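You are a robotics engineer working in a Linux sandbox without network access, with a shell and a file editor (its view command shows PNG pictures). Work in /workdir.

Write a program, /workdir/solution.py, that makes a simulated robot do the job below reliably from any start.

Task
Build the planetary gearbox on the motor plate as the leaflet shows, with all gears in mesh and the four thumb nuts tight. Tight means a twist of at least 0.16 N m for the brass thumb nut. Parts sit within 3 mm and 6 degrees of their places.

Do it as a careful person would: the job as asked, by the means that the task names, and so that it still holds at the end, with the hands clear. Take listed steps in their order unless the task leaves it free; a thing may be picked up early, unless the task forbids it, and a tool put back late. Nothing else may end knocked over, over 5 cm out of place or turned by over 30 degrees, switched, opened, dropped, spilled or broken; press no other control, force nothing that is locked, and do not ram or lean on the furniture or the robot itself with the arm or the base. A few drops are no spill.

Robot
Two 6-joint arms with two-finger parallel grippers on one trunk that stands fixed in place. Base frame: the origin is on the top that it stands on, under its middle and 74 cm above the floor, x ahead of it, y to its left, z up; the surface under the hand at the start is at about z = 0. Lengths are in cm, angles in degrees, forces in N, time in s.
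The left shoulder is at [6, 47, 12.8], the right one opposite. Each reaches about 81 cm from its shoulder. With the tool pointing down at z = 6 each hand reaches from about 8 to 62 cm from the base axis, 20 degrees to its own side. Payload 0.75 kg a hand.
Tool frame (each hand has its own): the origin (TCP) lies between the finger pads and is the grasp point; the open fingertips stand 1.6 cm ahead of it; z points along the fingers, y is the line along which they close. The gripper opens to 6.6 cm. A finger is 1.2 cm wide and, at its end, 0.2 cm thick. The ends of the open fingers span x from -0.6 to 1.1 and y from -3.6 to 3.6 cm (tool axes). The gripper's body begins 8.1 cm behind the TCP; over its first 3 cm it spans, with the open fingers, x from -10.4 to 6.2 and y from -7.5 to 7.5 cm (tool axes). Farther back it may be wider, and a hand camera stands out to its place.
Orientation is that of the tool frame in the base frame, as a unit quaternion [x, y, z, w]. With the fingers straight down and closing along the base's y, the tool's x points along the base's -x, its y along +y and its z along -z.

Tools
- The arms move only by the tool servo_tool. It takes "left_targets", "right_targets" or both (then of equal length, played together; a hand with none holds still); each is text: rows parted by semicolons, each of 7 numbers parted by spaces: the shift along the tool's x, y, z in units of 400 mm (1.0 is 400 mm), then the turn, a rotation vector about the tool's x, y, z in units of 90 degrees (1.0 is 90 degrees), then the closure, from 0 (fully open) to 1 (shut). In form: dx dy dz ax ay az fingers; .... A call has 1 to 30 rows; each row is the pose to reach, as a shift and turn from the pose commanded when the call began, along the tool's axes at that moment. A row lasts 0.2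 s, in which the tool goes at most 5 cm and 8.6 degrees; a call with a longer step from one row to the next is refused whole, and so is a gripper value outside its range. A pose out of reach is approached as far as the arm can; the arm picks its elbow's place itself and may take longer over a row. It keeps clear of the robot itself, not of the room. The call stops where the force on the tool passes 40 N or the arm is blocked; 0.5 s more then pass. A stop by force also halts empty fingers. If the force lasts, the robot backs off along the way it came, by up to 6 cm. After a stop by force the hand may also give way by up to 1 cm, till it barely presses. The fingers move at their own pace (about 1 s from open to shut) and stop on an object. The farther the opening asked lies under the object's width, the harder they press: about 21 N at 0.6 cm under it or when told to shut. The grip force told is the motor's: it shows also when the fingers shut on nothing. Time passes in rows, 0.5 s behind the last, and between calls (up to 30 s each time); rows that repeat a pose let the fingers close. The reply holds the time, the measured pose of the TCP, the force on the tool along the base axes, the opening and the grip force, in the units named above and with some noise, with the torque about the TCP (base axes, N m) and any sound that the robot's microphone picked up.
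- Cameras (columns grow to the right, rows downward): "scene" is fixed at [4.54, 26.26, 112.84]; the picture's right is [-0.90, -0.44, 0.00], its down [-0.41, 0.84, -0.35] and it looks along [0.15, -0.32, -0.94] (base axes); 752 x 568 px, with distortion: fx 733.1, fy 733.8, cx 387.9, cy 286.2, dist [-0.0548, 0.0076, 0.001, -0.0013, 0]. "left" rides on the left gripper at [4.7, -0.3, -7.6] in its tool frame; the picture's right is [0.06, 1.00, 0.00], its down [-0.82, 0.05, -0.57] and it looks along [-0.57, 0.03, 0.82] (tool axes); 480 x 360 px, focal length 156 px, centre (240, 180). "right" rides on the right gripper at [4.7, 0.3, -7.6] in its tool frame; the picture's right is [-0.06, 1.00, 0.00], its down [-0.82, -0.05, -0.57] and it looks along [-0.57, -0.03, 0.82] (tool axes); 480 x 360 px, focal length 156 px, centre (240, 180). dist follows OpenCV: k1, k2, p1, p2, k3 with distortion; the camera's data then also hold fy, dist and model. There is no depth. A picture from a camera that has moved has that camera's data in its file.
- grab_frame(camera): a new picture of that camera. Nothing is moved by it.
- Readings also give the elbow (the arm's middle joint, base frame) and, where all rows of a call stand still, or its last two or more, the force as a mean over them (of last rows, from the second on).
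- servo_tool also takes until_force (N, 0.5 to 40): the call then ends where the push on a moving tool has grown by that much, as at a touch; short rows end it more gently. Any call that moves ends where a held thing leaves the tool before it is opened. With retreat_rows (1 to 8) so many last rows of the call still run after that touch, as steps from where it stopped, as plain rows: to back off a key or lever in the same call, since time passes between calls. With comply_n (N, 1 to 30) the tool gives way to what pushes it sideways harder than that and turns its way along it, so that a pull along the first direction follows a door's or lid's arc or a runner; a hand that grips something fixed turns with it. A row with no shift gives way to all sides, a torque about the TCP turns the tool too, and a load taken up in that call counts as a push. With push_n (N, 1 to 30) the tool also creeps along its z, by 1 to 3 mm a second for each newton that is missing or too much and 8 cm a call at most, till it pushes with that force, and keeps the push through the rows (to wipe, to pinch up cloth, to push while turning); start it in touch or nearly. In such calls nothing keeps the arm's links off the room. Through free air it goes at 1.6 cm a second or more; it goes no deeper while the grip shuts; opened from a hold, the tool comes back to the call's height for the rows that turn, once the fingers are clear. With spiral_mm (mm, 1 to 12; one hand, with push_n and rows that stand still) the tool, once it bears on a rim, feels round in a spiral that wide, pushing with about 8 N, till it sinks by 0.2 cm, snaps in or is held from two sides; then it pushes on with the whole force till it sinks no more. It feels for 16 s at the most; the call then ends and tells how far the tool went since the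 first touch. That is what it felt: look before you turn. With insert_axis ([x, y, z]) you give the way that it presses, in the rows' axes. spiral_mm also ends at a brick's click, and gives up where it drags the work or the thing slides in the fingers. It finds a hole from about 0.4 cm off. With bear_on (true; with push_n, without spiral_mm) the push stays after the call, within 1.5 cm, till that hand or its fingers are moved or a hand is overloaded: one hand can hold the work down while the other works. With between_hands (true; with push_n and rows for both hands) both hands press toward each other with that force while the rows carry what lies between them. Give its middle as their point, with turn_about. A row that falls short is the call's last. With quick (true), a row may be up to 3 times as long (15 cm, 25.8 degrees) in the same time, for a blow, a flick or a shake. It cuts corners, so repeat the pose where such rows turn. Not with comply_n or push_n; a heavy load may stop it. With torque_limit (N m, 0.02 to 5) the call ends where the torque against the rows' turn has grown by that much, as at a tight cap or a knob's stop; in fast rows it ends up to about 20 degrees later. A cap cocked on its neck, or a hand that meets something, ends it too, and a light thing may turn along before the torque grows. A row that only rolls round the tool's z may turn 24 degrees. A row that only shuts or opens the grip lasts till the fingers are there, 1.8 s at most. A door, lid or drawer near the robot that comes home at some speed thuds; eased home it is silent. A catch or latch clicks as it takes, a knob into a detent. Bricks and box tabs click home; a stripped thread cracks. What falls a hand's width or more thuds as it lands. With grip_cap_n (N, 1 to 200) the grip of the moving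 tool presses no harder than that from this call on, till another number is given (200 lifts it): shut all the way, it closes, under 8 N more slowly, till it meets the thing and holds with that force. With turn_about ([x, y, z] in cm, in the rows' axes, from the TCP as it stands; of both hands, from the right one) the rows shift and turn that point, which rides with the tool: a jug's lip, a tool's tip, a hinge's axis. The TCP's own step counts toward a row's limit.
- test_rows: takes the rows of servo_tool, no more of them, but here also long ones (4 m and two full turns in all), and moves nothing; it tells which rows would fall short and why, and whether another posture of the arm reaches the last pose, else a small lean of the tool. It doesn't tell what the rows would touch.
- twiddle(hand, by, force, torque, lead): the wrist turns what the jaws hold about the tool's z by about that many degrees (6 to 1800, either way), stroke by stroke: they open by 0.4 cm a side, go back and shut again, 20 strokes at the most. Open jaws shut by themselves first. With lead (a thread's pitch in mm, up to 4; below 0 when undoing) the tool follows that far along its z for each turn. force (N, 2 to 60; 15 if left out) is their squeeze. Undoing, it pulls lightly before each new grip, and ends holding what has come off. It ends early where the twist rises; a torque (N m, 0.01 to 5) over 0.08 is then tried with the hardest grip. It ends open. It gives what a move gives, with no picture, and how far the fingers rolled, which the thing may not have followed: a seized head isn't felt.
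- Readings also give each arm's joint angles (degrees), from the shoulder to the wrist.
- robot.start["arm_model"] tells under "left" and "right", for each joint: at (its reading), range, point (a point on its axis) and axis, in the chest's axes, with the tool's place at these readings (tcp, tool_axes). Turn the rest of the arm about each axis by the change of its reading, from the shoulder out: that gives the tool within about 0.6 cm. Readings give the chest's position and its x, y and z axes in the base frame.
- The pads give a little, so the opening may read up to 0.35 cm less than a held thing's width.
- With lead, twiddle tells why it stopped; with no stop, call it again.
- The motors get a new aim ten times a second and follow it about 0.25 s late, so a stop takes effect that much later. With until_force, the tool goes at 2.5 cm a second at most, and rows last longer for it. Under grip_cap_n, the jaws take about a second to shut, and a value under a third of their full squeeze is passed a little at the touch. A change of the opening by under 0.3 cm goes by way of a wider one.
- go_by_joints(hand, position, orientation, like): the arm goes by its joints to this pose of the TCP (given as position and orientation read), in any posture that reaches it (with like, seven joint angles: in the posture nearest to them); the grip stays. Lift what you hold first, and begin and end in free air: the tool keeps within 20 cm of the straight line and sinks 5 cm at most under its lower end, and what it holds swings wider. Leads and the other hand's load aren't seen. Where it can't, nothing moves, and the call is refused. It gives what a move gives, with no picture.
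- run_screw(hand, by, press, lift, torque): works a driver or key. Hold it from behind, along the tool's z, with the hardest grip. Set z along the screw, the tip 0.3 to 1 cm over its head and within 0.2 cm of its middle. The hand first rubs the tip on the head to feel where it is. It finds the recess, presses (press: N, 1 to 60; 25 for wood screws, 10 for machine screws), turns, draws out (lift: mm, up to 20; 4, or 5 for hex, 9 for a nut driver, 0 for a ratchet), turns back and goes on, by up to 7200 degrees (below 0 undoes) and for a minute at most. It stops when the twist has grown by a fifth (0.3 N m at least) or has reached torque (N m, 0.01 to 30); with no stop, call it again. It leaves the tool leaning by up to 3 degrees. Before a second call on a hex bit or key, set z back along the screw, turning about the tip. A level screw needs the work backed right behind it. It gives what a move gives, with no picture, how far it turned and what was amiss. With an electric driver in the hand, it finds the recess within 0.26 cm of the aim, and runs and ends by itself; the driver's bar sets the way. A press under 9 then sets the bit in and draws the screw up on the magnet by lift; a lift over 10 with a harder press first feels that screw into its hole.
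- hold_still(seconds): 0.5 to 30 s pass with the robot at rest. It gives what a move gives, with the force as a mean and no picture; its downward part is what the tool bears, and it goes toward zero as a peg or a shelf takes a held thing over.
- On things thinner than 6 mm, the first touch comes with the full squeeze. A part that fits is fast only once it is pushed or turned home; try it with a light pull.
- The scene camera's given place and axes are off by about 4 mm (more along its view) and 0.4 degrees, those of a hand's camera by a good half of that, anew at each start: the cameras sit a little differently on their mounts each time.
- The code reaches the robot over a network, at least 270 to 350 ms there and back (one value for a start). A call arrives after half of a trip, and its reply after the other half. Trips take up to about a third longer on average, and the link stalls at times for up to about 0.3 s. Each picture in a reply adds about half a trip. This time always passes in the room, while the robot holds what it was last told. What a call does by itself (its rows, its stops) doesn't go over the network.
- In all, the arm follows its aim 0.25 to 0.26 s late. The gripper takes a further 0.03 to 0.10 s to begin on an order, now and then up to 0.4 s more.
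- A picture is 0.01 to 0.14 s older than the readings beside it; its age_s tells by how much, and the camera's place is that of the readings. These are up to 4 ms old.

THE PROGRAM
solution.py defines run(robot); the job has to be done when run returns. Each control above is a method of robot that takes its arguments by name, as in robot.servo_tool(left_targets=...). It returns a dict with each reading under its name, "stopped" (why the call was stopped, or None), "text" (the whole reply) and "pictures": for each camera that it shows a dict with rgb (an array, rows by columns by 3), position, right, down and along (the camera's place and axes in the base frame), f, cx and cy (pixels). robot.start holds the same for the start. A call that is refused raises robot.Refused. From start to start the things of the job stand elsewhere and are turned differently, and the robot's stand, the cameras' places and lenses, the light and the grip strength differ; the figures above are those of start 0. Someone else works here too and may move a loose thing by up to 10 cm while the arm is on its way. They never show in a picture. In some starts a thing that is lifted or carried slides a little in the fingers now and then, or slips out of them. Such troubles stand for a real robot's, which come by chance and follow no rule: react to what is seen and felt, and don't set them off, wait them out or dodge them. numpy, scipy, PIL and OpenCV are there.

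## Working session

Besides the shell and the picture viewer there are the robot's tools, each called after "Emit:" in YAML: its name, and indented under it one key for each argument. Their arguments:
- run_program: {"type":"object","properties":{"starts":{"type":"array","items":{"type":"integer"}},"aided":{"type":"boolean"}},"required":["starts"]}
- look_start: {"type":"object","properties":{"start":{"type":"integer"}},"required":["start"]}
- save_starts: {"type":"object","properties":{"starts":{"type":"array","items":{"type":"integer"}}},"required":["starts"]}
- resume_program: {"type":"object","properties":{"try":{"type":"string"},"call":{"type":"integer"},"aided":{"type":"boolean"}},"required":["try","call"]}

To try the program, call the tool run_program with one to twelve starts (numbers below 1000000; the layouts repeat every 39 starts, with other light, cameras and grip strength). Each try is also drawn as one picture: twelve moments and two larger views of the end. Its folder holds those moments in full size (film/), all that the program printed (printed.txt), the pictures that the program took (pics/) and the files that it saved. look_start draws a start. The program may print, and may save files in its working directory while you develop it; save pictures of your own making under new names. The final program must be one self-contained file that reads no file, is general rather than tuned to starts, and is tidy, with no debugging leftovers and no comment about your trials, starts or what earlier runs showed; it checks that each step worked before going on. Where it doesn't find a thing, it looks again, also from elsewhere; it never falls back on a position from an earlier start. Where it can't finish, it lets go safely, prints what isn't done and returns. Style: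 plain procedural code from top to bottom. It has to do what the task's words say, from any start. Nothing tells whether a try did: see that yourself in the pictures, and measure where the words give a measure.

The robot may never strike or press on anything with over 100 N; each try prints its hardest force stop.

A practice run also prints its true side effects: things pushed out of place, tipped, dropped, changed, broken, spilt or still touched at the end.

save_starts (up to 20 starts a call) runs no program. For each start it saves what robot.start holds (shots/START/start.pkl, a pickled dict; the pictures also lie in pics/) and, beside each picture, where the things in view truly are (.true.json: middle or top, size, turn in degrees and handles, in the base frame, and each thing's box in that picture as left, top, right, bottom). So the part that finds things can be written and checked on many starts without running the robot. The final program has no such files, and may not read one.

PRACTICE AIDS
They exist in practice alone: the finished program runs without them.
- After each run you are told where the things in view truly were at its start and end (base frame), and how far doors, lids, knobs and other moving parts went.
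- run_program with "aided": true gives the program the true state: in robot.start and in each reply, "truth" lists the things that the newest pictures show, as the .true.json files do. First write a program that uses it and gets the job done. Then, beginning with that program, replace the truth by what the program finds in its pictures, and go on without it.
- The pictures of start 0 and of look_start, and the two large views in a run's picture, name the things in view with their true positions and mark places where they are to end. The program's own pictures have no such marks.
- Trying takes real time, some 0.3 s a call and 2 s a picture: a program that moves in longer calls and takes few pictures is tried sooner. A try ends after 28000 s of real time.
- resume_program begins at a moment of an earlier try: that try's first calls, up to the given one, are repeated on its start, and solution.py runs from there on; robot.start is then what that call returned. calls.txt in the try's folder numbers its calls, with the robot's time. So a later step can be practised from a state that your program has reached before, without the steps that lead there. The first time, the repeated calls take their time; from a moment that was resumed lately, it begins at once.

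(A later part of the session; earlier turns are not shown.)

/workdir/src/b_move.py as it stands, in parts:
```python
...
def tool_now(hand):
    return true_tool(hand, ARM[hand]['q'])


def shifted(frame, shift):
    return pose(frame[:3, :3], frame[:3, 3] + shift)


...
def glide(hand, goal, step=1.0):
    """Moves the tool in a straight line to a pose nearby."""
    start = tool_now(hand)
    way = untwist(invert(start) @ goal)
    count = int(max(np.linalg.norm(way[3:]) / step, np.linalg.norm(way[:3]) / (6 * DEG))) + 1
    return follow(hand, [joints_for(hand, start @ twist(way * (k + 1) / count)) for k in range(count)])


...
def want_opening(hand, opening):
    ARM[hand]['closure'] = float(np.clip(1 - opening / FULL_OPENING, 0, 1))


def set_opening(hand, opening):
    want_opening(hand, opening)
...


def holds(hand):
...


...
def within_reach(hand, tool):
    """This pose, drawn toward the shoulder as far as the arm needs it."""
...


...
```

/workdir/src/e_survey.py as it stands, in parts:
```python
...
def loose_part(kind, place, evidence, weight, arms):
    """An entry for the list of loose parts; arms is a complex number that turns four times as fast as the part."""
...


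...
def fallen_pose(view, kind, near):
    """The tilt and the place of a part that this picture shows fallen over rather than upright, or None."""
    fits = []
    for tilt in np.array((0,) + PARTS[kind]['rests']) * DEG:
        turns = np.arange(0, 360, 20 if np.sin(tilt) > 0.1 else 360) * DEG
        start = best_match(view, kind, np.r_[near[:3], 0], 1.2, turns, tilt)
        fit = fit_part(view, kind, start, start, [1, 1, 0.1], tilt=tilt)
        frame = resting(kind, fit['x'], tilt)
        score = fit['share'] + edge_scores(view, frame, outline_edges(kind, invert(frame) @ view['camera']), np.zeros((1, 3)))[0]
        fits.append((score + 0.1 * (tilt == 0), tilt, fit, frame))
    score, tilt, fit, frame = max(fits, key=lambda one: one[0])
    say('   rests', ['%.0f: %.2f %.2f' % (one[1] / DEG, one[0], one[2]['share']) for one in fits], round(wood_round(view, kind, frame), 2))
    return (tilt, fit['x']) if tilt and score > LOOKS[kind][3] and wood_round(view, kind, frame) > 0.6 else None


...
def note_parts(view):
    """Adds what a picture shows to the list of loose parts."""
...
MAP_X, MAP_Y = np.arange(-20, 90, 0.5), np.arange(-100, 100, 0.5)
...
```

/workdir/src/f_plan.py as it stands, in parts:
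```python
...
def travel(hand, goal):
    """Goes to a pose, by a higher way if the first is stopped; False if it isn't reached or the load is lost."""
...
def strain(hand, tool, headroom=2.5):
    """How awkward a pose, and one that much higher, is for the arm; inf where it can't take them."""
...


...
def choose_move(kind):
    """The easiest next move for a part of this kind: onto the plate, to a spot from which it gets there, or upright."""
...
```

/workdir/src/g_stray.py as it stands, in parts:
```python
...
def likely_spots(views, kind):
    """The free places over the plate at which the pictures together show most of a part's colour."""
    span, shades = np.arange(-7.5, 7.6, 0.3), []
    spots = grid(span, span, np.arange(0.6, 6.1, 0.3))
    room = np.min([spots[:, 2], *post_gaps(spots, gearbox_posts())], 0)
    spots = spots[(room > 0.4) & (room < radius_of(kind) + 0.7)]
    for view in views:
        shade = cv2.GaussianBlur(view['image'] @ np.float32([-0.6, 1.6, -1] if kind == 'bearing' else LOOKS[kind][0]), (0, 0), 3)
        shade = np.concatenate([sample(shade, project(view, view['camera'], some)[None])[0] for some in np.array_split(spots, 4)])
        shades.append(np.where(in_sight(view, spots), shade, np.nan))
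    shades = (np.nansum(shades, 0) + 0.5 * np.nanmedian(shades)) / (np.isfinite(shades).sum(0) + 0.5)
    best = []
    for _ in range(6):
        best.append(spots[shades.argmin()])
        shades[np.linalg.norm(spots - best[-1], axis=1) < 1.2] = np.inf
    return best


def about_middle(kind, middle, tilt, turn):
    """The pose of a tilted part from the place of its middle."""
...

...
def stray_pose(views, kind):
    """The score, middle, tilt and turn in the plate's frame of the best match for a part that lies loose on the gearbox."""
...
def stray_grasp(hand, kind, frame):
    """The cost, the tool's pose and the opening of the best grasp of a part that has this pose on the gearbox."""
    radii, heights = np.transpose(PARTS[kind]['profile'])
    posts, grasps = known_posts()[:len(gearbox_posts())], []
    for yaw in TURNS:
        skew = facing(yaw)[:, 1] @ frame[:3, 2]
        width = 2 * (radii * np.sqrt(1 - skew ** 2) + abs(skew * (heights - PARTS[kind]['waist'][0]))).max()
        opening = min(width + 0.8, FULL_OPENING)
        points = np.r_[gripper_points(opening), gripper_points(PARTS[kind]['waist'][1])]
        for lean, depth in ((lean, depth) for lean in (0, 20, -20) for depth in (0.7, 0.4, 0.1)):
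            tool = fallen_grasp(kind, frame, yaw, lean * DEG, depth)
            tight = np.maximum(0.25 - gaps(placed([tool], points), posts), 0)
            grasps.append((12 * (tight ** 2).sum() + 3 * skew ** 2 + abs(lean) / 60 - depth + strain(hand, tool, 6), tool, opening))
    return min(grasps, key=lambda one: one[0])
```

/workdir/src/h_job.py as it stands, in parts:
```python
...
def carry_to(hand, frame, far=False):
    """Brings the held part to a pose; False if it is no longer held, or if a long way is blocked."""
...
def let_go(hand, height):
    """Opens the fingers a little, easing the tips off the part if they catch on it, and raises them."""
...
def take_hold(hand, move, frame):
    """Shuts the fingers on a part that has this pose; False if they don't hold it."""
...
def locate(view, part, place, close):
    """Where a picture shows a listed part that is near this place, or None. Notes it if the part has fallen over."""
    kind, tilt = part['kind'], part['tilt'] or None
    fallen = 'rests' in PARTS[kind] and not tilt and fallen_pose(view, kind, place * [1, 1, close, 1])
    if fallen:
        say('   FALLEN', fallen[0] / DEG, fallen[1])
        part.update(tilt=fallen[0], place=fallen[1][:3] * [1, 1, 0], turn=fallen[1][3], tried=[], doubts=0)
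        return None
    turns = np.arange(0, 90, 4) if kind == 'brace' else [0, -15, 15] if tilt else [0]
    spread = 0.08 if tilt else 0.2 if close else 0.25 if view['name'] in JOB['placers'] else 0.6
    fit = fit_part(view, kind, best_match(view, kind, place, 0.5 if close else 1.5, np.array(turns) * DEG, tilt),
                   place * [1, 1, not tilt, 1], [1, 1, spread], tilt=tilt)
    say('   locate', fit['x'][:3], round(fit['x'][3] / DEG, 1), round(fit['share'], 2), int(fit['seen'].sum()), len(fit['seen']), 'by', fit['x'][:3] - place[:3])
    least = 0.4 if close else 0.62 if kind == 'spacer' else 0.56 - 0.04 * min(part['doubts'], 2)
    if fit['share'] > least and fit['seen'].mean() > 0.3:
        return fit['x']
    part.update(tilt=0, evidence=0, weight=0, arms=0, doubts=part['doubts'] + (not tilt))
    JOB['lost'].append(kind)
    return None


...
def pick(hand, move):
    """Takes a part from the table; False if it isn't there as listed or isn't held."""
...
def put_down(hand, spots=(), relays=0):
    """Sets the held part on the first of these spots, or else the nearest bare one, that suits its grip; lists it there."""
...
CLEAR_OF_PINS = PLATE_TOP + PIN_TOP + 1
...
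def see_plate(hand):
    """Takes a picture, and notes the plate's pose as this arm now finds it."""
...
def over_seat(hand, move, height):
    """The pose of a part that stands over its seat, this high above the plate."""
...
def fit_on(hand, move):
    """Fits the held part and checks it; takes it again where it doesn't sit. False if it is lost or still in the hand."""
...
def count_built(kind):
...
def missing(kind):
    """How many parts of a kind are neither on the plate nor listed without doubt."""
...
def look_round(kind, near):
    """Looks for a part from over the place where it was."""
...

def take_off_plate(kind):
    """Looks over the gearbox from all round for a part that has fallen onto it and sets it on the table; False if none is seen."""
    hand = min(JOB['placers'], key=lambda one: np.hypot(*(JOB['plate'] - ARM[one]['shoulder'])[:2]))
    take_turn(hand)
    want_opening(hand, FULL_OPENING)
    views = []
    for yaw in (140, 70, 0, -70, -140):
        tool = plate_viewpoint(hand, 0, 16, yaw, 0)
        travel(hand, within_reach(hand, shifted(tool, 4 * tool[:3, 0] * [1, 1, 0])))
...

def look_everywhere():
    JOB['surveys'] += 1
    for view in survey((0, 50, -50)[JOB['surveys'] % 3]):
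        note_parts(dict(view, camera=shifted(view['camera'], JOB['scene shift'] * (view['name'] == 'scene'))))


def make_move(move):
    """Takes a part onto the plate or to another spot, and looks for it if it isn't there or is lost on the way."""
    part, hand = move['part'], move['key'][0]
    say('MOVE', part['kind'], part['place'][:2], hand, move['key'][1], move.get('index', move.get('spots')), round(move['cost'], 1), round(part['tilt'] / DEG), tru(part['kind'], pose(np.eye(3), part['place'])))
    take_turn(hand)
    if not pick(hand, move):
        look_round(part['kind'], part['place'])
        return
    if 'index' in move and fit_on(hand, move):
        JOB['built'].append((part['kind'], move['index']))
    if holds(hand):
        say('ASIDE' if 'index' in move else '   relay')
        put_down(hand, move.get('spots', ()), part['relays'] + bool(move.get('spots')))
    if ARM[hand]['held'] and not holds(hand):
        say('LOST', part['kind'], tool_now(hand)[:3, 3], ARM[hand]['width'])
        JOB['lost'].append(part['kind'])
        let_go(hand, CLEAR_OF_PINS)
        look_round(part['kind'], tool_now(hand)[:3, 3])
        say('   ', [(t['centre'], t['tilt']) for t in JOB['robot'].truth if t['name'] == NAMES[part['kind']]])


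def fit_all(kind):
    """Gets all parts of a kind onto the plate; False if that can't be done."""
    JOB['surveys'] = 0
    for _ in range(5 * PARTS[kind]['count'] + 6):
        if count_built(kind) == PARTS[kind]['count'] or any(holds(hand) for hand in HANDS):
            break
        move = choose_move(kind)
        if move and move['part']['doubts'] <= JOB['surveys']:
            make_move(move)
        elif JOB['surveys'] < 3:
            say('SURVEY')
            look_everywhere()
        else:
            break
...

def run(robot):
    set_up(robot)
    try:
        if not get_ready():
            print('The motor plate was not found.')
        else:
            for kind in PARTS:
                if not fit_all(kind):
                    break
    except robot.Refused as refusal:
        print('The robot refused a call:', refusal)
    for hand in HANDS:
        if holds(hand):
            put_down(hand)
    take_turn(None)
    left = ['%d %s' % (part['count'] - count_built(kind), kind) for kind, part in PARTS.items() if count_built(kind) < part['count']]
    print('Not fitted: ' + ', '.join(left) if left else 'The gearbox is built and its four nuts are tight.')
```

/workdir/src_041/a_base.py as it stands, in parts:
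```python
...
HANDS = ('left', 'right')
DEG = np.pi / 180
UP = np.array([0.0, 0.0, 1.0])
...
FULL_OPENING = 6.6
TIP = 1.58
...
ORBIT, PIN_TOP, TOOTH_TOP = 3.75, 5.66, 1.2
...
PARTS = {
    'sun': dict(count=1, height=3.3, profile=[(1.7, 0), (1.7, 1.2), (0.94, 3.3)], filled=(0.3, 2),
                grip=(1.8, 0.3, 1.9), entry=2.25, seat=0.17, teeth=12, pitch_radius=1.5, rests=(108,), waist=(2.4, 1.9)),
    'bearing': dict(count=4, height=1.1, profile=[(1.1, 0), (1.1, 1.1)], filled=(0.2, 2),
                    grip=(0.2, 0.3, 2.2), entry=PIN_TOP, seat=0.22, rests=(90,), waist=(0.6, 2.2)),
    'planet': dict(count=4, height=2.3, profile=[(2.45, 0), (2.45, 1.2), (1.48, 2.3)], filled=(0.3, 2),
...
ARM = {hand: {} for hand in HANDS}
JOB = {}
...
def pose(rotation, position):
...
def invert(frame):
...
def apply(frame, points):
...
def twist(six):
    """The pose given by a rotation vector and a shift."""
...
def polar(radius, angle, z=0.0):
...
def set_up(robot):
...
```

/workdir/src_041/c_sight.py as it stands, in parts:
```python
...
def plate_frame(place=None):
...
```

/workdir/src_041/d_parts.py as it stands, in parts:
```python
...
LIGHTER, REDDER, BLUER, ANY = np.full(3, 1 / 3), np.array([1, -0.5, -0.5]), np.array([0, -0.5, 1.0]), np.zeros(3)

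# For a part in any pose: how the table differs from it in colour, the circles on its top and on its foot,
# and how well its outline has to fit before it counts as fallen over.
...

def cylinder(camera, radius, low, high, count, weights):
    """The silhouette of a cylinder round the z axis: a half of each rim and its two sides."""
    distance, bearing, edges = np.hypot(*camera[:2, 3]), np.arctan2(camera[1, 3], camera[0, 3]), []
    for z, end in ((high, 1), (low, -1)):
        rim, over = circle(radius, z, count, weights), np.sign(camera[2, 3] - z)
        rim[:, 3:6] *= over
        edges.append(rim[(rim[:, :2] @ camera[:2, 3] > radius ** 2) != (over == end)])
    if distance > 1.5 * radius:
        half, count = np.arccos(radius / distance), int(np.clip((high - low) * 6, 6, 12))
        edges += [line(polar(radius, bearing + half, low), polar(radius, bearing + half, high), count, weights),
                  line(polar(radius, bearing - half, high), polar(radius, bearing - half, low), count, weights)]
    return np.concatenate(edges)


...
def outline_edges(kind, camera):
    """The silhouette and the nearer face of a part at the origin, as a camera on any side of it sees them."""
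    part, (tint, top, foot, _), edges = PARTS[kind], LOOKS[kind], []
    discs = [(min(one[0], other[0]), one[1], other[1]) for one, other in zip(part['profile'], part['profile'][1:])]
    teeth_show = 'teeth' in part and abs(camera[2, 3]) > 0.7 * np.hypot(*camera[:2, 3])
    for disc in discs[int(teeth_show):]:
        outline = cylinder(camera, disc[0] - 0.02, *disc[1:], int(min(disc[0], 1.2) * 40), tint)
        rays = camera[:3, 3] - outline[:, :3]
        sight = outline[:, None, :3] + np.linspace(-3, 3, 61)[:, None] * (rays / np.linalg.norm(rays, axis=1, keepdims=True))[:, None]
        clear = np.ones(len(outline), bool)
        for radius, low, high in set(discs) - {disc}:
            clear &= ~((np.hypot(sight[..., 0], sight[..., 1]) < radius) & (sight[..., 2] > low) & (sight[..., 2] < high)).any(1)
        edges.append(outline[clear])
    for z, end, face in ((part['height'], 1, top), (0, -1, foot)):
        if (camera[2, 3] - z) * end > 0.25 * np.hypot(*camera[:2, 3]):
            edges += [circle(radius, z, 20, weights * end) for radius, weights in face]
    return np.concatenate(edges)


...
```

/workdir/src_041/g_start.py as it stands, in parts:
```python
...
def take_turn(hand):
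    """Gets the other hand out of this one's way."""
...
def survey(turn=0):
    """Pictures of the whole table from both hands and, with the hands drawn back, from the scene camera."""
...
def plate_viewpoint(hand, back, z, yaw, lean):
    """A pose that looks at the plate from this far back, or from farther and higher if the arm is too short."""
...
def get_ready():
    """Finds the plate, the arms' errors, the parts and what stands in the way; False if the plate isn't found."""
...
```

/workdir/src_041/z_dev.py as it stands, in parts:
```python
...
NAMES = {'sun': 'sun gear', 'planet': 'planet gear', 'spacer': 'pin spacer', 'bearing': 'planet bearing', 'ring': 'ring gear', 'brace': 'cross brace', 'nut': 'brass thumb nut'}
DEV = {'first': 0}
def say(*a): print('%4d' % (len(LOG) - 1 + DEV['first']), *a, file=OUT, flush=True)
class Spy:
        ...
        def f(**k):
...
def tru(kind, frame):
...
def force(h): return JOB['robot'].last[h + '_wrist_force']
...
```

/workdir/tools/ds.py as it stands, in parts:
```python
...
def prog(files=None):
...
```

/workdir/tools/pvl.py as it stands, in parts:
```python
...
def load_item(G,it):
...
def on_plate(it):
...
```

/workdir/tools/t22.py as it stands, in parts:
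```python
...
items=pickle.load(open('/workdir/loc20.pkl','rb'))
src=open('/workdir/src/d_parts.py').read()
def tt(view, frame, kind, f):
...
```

```bash
cd /workdir; python - <<'E'
def sub(p,a,b,n=1):
    s=open(p).read(); assert s.count(a)>=1,(p,a); open(p,'w').write(s.replace(a,b,n))
p='src/h_job.py'
s=open(p).read()
a=s.index("def take_off_plate(kind):"); b=s.index("def run(robot):")
s=s[:a]+'''def look_everywhere():
    JOB['surveys'] += 1
    for view in survey((0, 50, -50)[JOB['surveys'] % 3]):
        note_parts(dict(view, camera=shifted(view['camera'], JOB['scene shift'] * (view['name'] == 'scene'))))


def empty_hand(hand, spots=(), relays=0):
    """Sets down what the hand still holds, and looks for it if it has slipped out."""
    if holds(hand):
        say('ASIDE' if not len(spots) else '   relay')
        put_down(hand, spots, relays)
    if ARM[hand]['held'] and not holds(hand):
        kind, place = ARM[hand]['held']['kind'], tool_now(hand)[:3, 3]
        say('LOST', kind, place, ARM[hand]['width'])
        JOB['lost'].append(kind)
        JOB['plate searches'] = 3 * (np.hypot(*(place - JOB['plate'])[:2]) < 18)
        let_go(hand, CLEAR_OF_PINS)
        look_round(kind, place)
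        say('   ', [(t['centre'], t['tilt']) for t in JOB['robot'].truth if t['name'] == NAMES[kind]])


def take_off_plate(kind):
    """Looks over the gearbox from all round for a part that has fallen onto it, and sets it on the table; False if none is seen."""
    hand, views = min(JOB['placers'], key=lambda one: np.hypot(*(JOB['plate'] - ARM[one]['shoulder'])[:2])), []
    take_turn(hand)
    want_opening(hand, FULL_OPENING)
    for yaw in (140, 70, 0, -70, -140):
        tool = plate_viewpoint(hand, 0, 16, yaw, 0)
        travel(hand, within_reach(hand, shifted(tool, 4 * tool[:3, 0] * [1, 1, 0])))
        views.append(see_plate(hand))
    score, middle, tilt, turn = stray_pose(views, kind)
    lie = about_middle(kind, middle, tilt, turn)
    cost, hold, opening = stray_grasp(hand, kind, plate_frame() @ lie)
    say('STRAY', kind, round(score, 2), middle, round(tilt / DEG), round(cost, 1), round(opening, 1), [(np.round(t['centre'] - plate_frame()[:3, 3], 1), t['tilt']) for t in JOB['robot'].truth if t['name'] == NAMES[kind] and t['centre'][2] > 5])
    if score < (0.4 if kind == 'spacer' else 0.3) or cost > 8:
        return False
    clear = lie @ hold @ pose(np.eye(3), -UP * (PIN_TOP + 1.5 - middle[2]))
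    want_opening(hand, opening)
    if travel(hand, within_reach(hand, plate_frame() @ clear)):
        for _ in range(2):
            see_plate(hand)
            glide(hand, ARM[hand]['plate'] @ lie @ hold, 0.7)
        say('   miss', (invert(tool_now(hand)) @ ARM[hand]['plate'] @ lie @ hold)[:3, 3], force(hand))
        if not take_hold(hand, {'part': loose_part(kind, middle, 0, 0, 0), 'hold': hold, 'tilt': tilt, 'widths': (0.9, 6)}, ARM[hand]['plate'] @ lie):
            set_opening(hand, opening)
            ARM[hand]['held'] = None
        say('   width', ARM[hand]['width'], holds(hand))
        glide(hand, within_reach(hand, ARM[hand]['plate'] @ clear), 0.7)
        empty_hand(hand)
    return True


def make_move(move):
    """Takes a part onto the plate or to another spot, and looks for it if it isn't there."""
    part, hand = move['part'], move['key'][0]
    say('MOVE', part['kind'], part['place'][:2], hand, move['key'][1], move.get('index', move.get('spots')), round(move['cost'], 1), round(part['tilt'] / DEG), tru(part['kind'], pose(np.eye(3), part['place'])))
    take_turn(hand)
    if not pick(hand, move):
        look_round(part['kind'], part['place'])
    elif 'index' in move and fit_on(hand, move):
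        JOB['built'].append((part['kind'], move['index']))
    else:
        empty_hand(hand, move.get('spots', ()), part['relays'] + bool(move.get('spots')))


def fit_all(kind):
    """Gets all parts of a kind onto the plate; False if that can't be done."""
    JOB['surveys'] = JOB['plate searches'] = 0
    for _ in range(5 * PARTS[kind]['count'] + 12):
        if count_built(kind) == PARTS[kind]['count'] or any(holds(hand) for hand in HANDS):
            break
        move = choose_move(kind)
        if JOB['plate searches'] and missing(kind) > 0 and 'waist' in PARTS[kind]:
            JOB['plate searches'] -= 1
            JOB['plate searches'] *= take_off_plate(kind)
        elif move and move['part']['doubts'] <= JOB['surveys']:
            make_move(move)
        elif JOB['surveys'] < 3:
            say('SURVEY')
            look_everywhere()
            JOB['plate searches'] = int(kind in JOB['lost'])
        else:
            break
    return count_built(kind) == PARTS[kind]['count']


'''+s[b:]
open(p,'w').write(s)
sub('src/g_stray.py',"strain(hand, tool, 6), tool, opening))","strain(hand, tool, 6), invert(frame) @ tool, opening))")
sub('src/g_stray.py',"The cost, the tool's pose and the opening of the best grasp","The cost, the tool's pose in the part's frame and the opening of the best grasp")
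sub(p,"""            JOB['plate searches'] -= 1
            JOB['plate searches'] *= take_off_plate(kind)
""","""            JOB['plate searches'] -= 1
            if not take_off_plate(kind):
                JOB['plate searches'] = 0
""")
E
cat > tools/pvg.py <<'E'
from pvl import *
import time
G=prog(); globals().update({k:v for k,v in G.items() if not k.startswith('__')}); half=int(sys.argv[1])
for i,it in [x for x in enumerate(D) if x[1]['where']=='P'][half::2]:
    V=load_item(G,it); T=on_plate(it); JOB['room']=np.full((24,len(MAP_X),len(MAP_Y)),30.); t=time.process_time(); s,m,tilt,turn=stray_pose(V,it['kind']); t1=time.process_time()
    cost,hold,opening=stray_grasp(it['hand'],it['kind'],plate_frame()@about_middle(it['kind'],m,tilt,turn)); t2=time.process_time()
    tool=about_middle(it['kind'],m,tilt,turn)@hold
    e=min(T,key=lambda x:np.linalg.norm(x[0]-m),default=None)
    print(i,it['kind'][:3],len(T),'%.0f+%.0fs'%(t1-t,t2-t1),'%.2f'%s,np.round(m,1),round(tilt/DEG),'ok %.1f/%d'%(np.linalg.norm(m-e[0]),e[1]) if e and np.linalg.norm(e[0]-m)<.8 else 'x','cost %.1f open %.1f lean %d tip %.1f'%(cost,opening,np.arccos(np.clip(-tool[2,2],-1,1))/DEG+.5,apply(tool,[0.35,0,TIP])[2]),flush=True)
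E
cd tools; (python pvg.py 0 > /tmp/g0 2>&1 & python pvg.py 1 > /tmp/g1 2>&1; wait); cat /tmp/g0 /tmp/g1 | sed 's/  */ /g' | sort -k2,2 -k1n
```

```text
10 bea 1 4+0s 0.35 [-6.1 -0.8 1.2] 102 x cost 0.4 open 3.3 lean 0 tip 0.5
11 bea 1 4+0s 0.68 [-6. -1.7 0.6] 180 ok 0.1/180 cost -0.1 open 3.0 lean 0 tip 0.1
12 bea 2 4+0s 0.65 [-6.1 -1.6 0.6] 0 ok 0.1/180 cost -0.3 open 3.0 lean 0 tip 0.2
25 bea 0 4+0s 0.37 [ 0.2 -0.5 1.1] 72 x cost 6.6 open 3.2 lean 20 tip 1.0
26 bea 0 4+0s 0.35 [-0.2 0.5 2. ] 108 x cost 1.2 open 3.3 lean 0 tip 1.6
27 bea 1 4+0s 0.62 [-6.2 -3.8 0.6] -12 ok 0.2/0 cost -0.2 open 3.0 lean 0 tip 0.2
74 bea 1 4+0s 0.66 [ 0.1 -4.9 0.6] 0 ok 0.1/0 cost -0.1 open 3.0 lean 0 tip 0.2
75 bea 2 4+0s 0.67 [-5.1 -6.3 0.6] 180 ok 0.1/180 cost -0.3 open 3.0 lean 0 tip 0.1
76 bea 3 4+0s 0.71 [-5.4 -3.3 0.6] 180 ok 0.1/0 cost -0.2 open 3.0 lean 0 tip 0.1
3 nut 1 5+0s 0.40 [0.2 4.6 1.6] 138 ok 0.5/123 cost 3.0 open 3.4 lean 20 tip 1.3
4 nut 2 6+0s 0.40 [0.4 5.3 2. ] 132 ok 0.6/122 cost 1.6 open 3.4 lean 20 tip 1.5
5 nut 3 6+0s 0.57 [ 1.6 -0.3 5.6] 180 ok 0.1/179 cost 0.2 open 3.2 lean 20 tip 5.3
15 nut 2 6+0s 0.59 [1.8 1.5 5.8] 0 x cost -0.7 open 3.2 lean 0 tip 5.3
16 nut 2 6+0s 0.59 [1.7 1.4 5.8] -12 x cost -0.5 open 3.4 lean 0 tip 5.3
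17 nut 2 6+0s 0.30 [5. 1.4 2.6] 120 ok 0.1/-1 cost 2.2 open 3.5 lean 0 tip 2.4
38 nut 2 5+0s 0.39 [-5.1 -0.6 2.2] 132 x cost 2.1 open 3.5 lean 0 tip 2.0
39 nut 2 6+0s 0.52 [0.2 4.9 2.1] 132 ok 0.2/-1 cost 1.8 open 3.5 lean 20 tip 1.6
40 nut 2 5+0s 0.52 [0.2 4.9 2.1] 132 ok 0.2/-1 cost 1.8 open 3.5 lean 20 tip 1.6
89 nut 3 6+0s 0.59 [ 1.7 -1.2 5.7] 0 x cost -0.6 open 3.2 lean 0 tip 5.3
90 nut 3 6+0s 0.29 [5.4 0.3 1.9] 120 x cost 2.5 open 3.4 lean 0 tip 1.7
91 nut 3 6+0s 0.29 [5.3 0.1 1.9] 132 x cost 0.9 open 3.3 lean 0 tip 1.6
6 pla 0 5+0s 0.14 [-4.2 -4.7 2.2] 72 x cost -0.6 open 5.8 lean 0 tip 1.3
7 pla 0 4+0s 0.25 [ 5.9 -5.5 1.7] 12 x cost -0.2 open 5.8 lean 20 tip 0.5
8 pla 0 5+0s 0.13 [-2.5 4.7 1.3] 42 x cost -0.5 open 5.8 lean 0 tip 0.2
44 pla 0 5+0s 0.16 [-7.2 -3.8 2.4] 30 x cost -0.5 open 5.8 lean 0 tip 1.3
46 pla 0 5+0s 0.17 [-5.9 -5.7 -0.1] 192 x cost 0.1 open 5.8 lean 0 tip 0.3
49 pla 1 5+0s 0.20 [ 2.7 -2.6 5.6] 30 x cost -0.6 open 5.7 lean 0 tip 4.5
92 pla 0 5+0s 0.12 [-6.8 -4.7 1.8] 12 x cost -0.6 open 5.8 lean 0 tip 0.6
93 pla 0 4+0s 0.13 [-5.9 5.5 1. ] 108 x cost -0.1 open 5.8 lean 20 tip 0.6
95 pla 0 5+0s 0.19 [-6.7 -3.9 3.5] 18 x cost -0.7 open 5.8 lean 0 tip 2.3
0 spa 0 3+0s 0.36 [ 5.1 -1.9 1.7] 30 x cost 3.2 open 3.3 lean 0 tip 1.8
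1 spa 1 3+0s 0.42 [-0.1 4.7 1.8] 78 ok 0.3/117 cost 1.3 open 2.7 lean 0 tip 1.8
2 spa 2 3+0s 0.53 [-0.4 1.7 2.4] 168 ok 0.4/0 cost 4.6 open 2.4 lean 20 tip 2.1
32 spa 1 2+0s 0.65 [-1.6 -0.1 2.5] 108 ok 0.1/70 cost 6.3 open 3.8 lean 0 tip 2.3
33 spa 2 3+0s 0.61 [-1.6 -0.1 2.5] 108 ok 0.1/70 cost 6.3 open 3.8 lean 0 tip 2.3
34 spa 3 3+0s 0.57 [-1.7 -0.2 2.5] 72 ok 0.1/70 cost 5.0 open 3.9 lean 20 tip 2.5
35 spa 0 3+0s 0.36 [-1.9 -5.3 2.2] 72 x cost 2.8 open 3.4 lean 0 tip 2.2
36 spa 1 3+0s 0.43 [-2.6 -0.4 2.1] 42 ok 0.7/62 cost 1.5 open 2.7 lean 0 tip 2.2
37 spa 1 3+0s 0.63 [-2.8 -0.2 2.7] 60 ok 0.1/62 cost -0.2 open 2.4 lean 0 tip 2.4
41 spa 0 3+0s 0.38 [1.5 5.8 1.6] 72 x cost 5.2 open 3.9 lean 20 tip 1.3
42 spa 0 2+0s 0.35 [-0. 5.8 1.8] 90 x cost 5.1 open 2.9 lean 20 tip 1.8
43 spa 1 3+0s 0.35 [ 3.7 -0.3 2.1] 150 x cost 0.6 open 2.5 lean 20 tip 1.8
61 spa 1 3+0s 0.42 [-0.5 1.5 2.4] 138 ok 0.7/90 cost 5.7 open 3.6 lean 20 tip 2.1
62 spa 2 3+0s 0.40 [-1.2 -0.1 1.6] 60 x cost 16.9 open 3.9 lean 20 tip 1.6
63 spa 3 3+0s 0.57 [-2. -1.1 3.3] 108 ok 0.2/86 cost -0.3 open 2.3 lean 0 tip 2.8
18 sun 0 4+0s 0.24 [ 3.8 -1. 5.7] 150 x cost -0.3 open 4.3 lean 20 tip 4.4
52 sun 1 4+0s 0.60 [-1.6 -1.9 3.3] 0 ok 0.7/26 cost -0.7 open 4.2 lean 0 tip 3.4
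64 sun 0 4+0s 0.20 [2.8 4. 6.1] 150 x cost -0.2 open 5.4 lean 0 tip 4.8
81 sun 1 4+0s 0.70 [-1.4 -1.1 3.4] 30 ok 0.0/32 cost -0.7 open 4.3 lean 0 tip 3.3
```

```bash
cd /workdir; python - <<'E'
def sub(p,a,b,n=1):
    s=open(p).read(); assert s.count(a)>=1,(p,a); open(p,'w').write(s.replace(a,b,n))
p='src/d_parts.py'; s=open(p).read()
a=s.index("# For a part in any pose"); b=s.index("def cylinder")
s=s[:a]+'''# A part in any pose. tint: how its surroundings differ from it in colour; top and foot: the circles on its faces;
# fallen and stray: how well its outline has to fit before it counts as fallen over, or as lying on the gearbox.
SEAL = [(0.912, -REDDER), (0.6, REDDER)]
LOOKS = {
    'sun': dict(tint=np.array([-0.7, 0.3, 0.7]), top=[(0.26, LIGHTER)], foot=[(0.26, LIGHTER)], fallen=1.15, stray=0.3),
    'bearing': dict(tint=ANY, top=SEAL, foot=SEAL, fallen=1.15, stray=0.4),
    'planet': dict(tint=np.array([0.7, 0, -1]), top=[(0.75, LIGHTER), (1.48, ANY)], foot=[(1.12, LIGHTER)] * 2, fallen=1.3, stray=0.3),
    'spacer': dict(tint=LIGHTER, top=[], foot=[], fallen=1.75, stray=0.39),
    'nut': dict(tint=BLUER, top=[(0.41, LIGHTER)], foot=[(0.45, LIGHTER)], fallen=1.0, stray=0.26)}


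'''+s[b:]
open(p,'w').write(s)
sub(p,"part, (tint, top, foot, _), edges = PARTS[kind], LOOKS[kind], []","part, looks, edges = PARTS[kind], LOOKS[kind], []")
sub(p,"* 40), tint)","* 40), looks['tint'])")
sub(p,"((part['height'], 1, top), (0, -1, foot))","((part['height'], 1, looks['top']), (0, -1, looks['foot']))")
sub('src/e_survey.py',"LOOKS[kind][3]","LOOKS[kind]['fallen']")
sub('src/g_stray.py',"LOOKS[kind][0]","LOOKS[kind]['tint']")
sub('src/h_job.py',"(0.4 if kind == 'spacer' else 0.3)","LOOKS[kind]['stray']")
sub('src/h_job.py',"'waist' in PARTS[kind]","kind in LOOKS")
sub('src/h_job.py',"'rests' in PARTS[kind]","kind in LOOKS")
E
cat > exp/e2.py <<'E'

import fcntl
def ticket():
    with open('/tmp/ticket', 'a+') as f:
        fcntl.flock(f, fcntl.LOCK_EX); f.seek(0); n = len(f.read()); f.write('x'); return n
_fit_on = fit_on
DROPS = {}
def fit_on(hand, move):
    kind, rng = move['part']['kind'], DEV['rng']
    if DROPS.get(kind, 0) <= 0 or (count_built(kind) < 3 and kind != 'sun' and rng.random() < 0.3):
        return _fit_on(hand, move)
    DROPS[kind] -= 1
    ARM[hand]['plate'] = plate_frame()
    frame = over_seat(hand, move, PIN_TOP + rng.uniform(0.7, 2.0))
    frame = shifted(frame, polar(rng.uniform(0.5, 2.5), rng.uniform(0, 7))) @ twist(np.r_[rng.normal(0, 7 * DEG, 2), 0, 0, 0, 0])
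    if carry_to(hand, frame, True):
        set_opening(hand, PARTS[kind]['grip'][2] + 1.5)
        ARM[hand]['held']['widths'] = (9, 9)
    say('TEST DROP', kind)
    return False
def main(robot):
    n = ticket(); DEV['rng'] = np.random.default_rng(n + 200)
    DROPS.update([{'sun': 2, 'bearing': 2, 'planet': 2}, {'spacer': 3, 'nut': 1}, {'nut': 3}][n % 3])
    last = list(DROPS)[-1]
    say('TARGET', DROPS)
    set_up(robot); get_ready()
    for kind in PARTS:
        ok = fit_all(kind)
        say('KIND', kind, ok)
        if kind == last or any(holds(h) for h in HANDS) or (not ok and kind == 'sun'): break
    take_turn(None)
E
rm -f /tmp/ticket; ./mk.sh exp/e2.py
```

```text
(no output)
```

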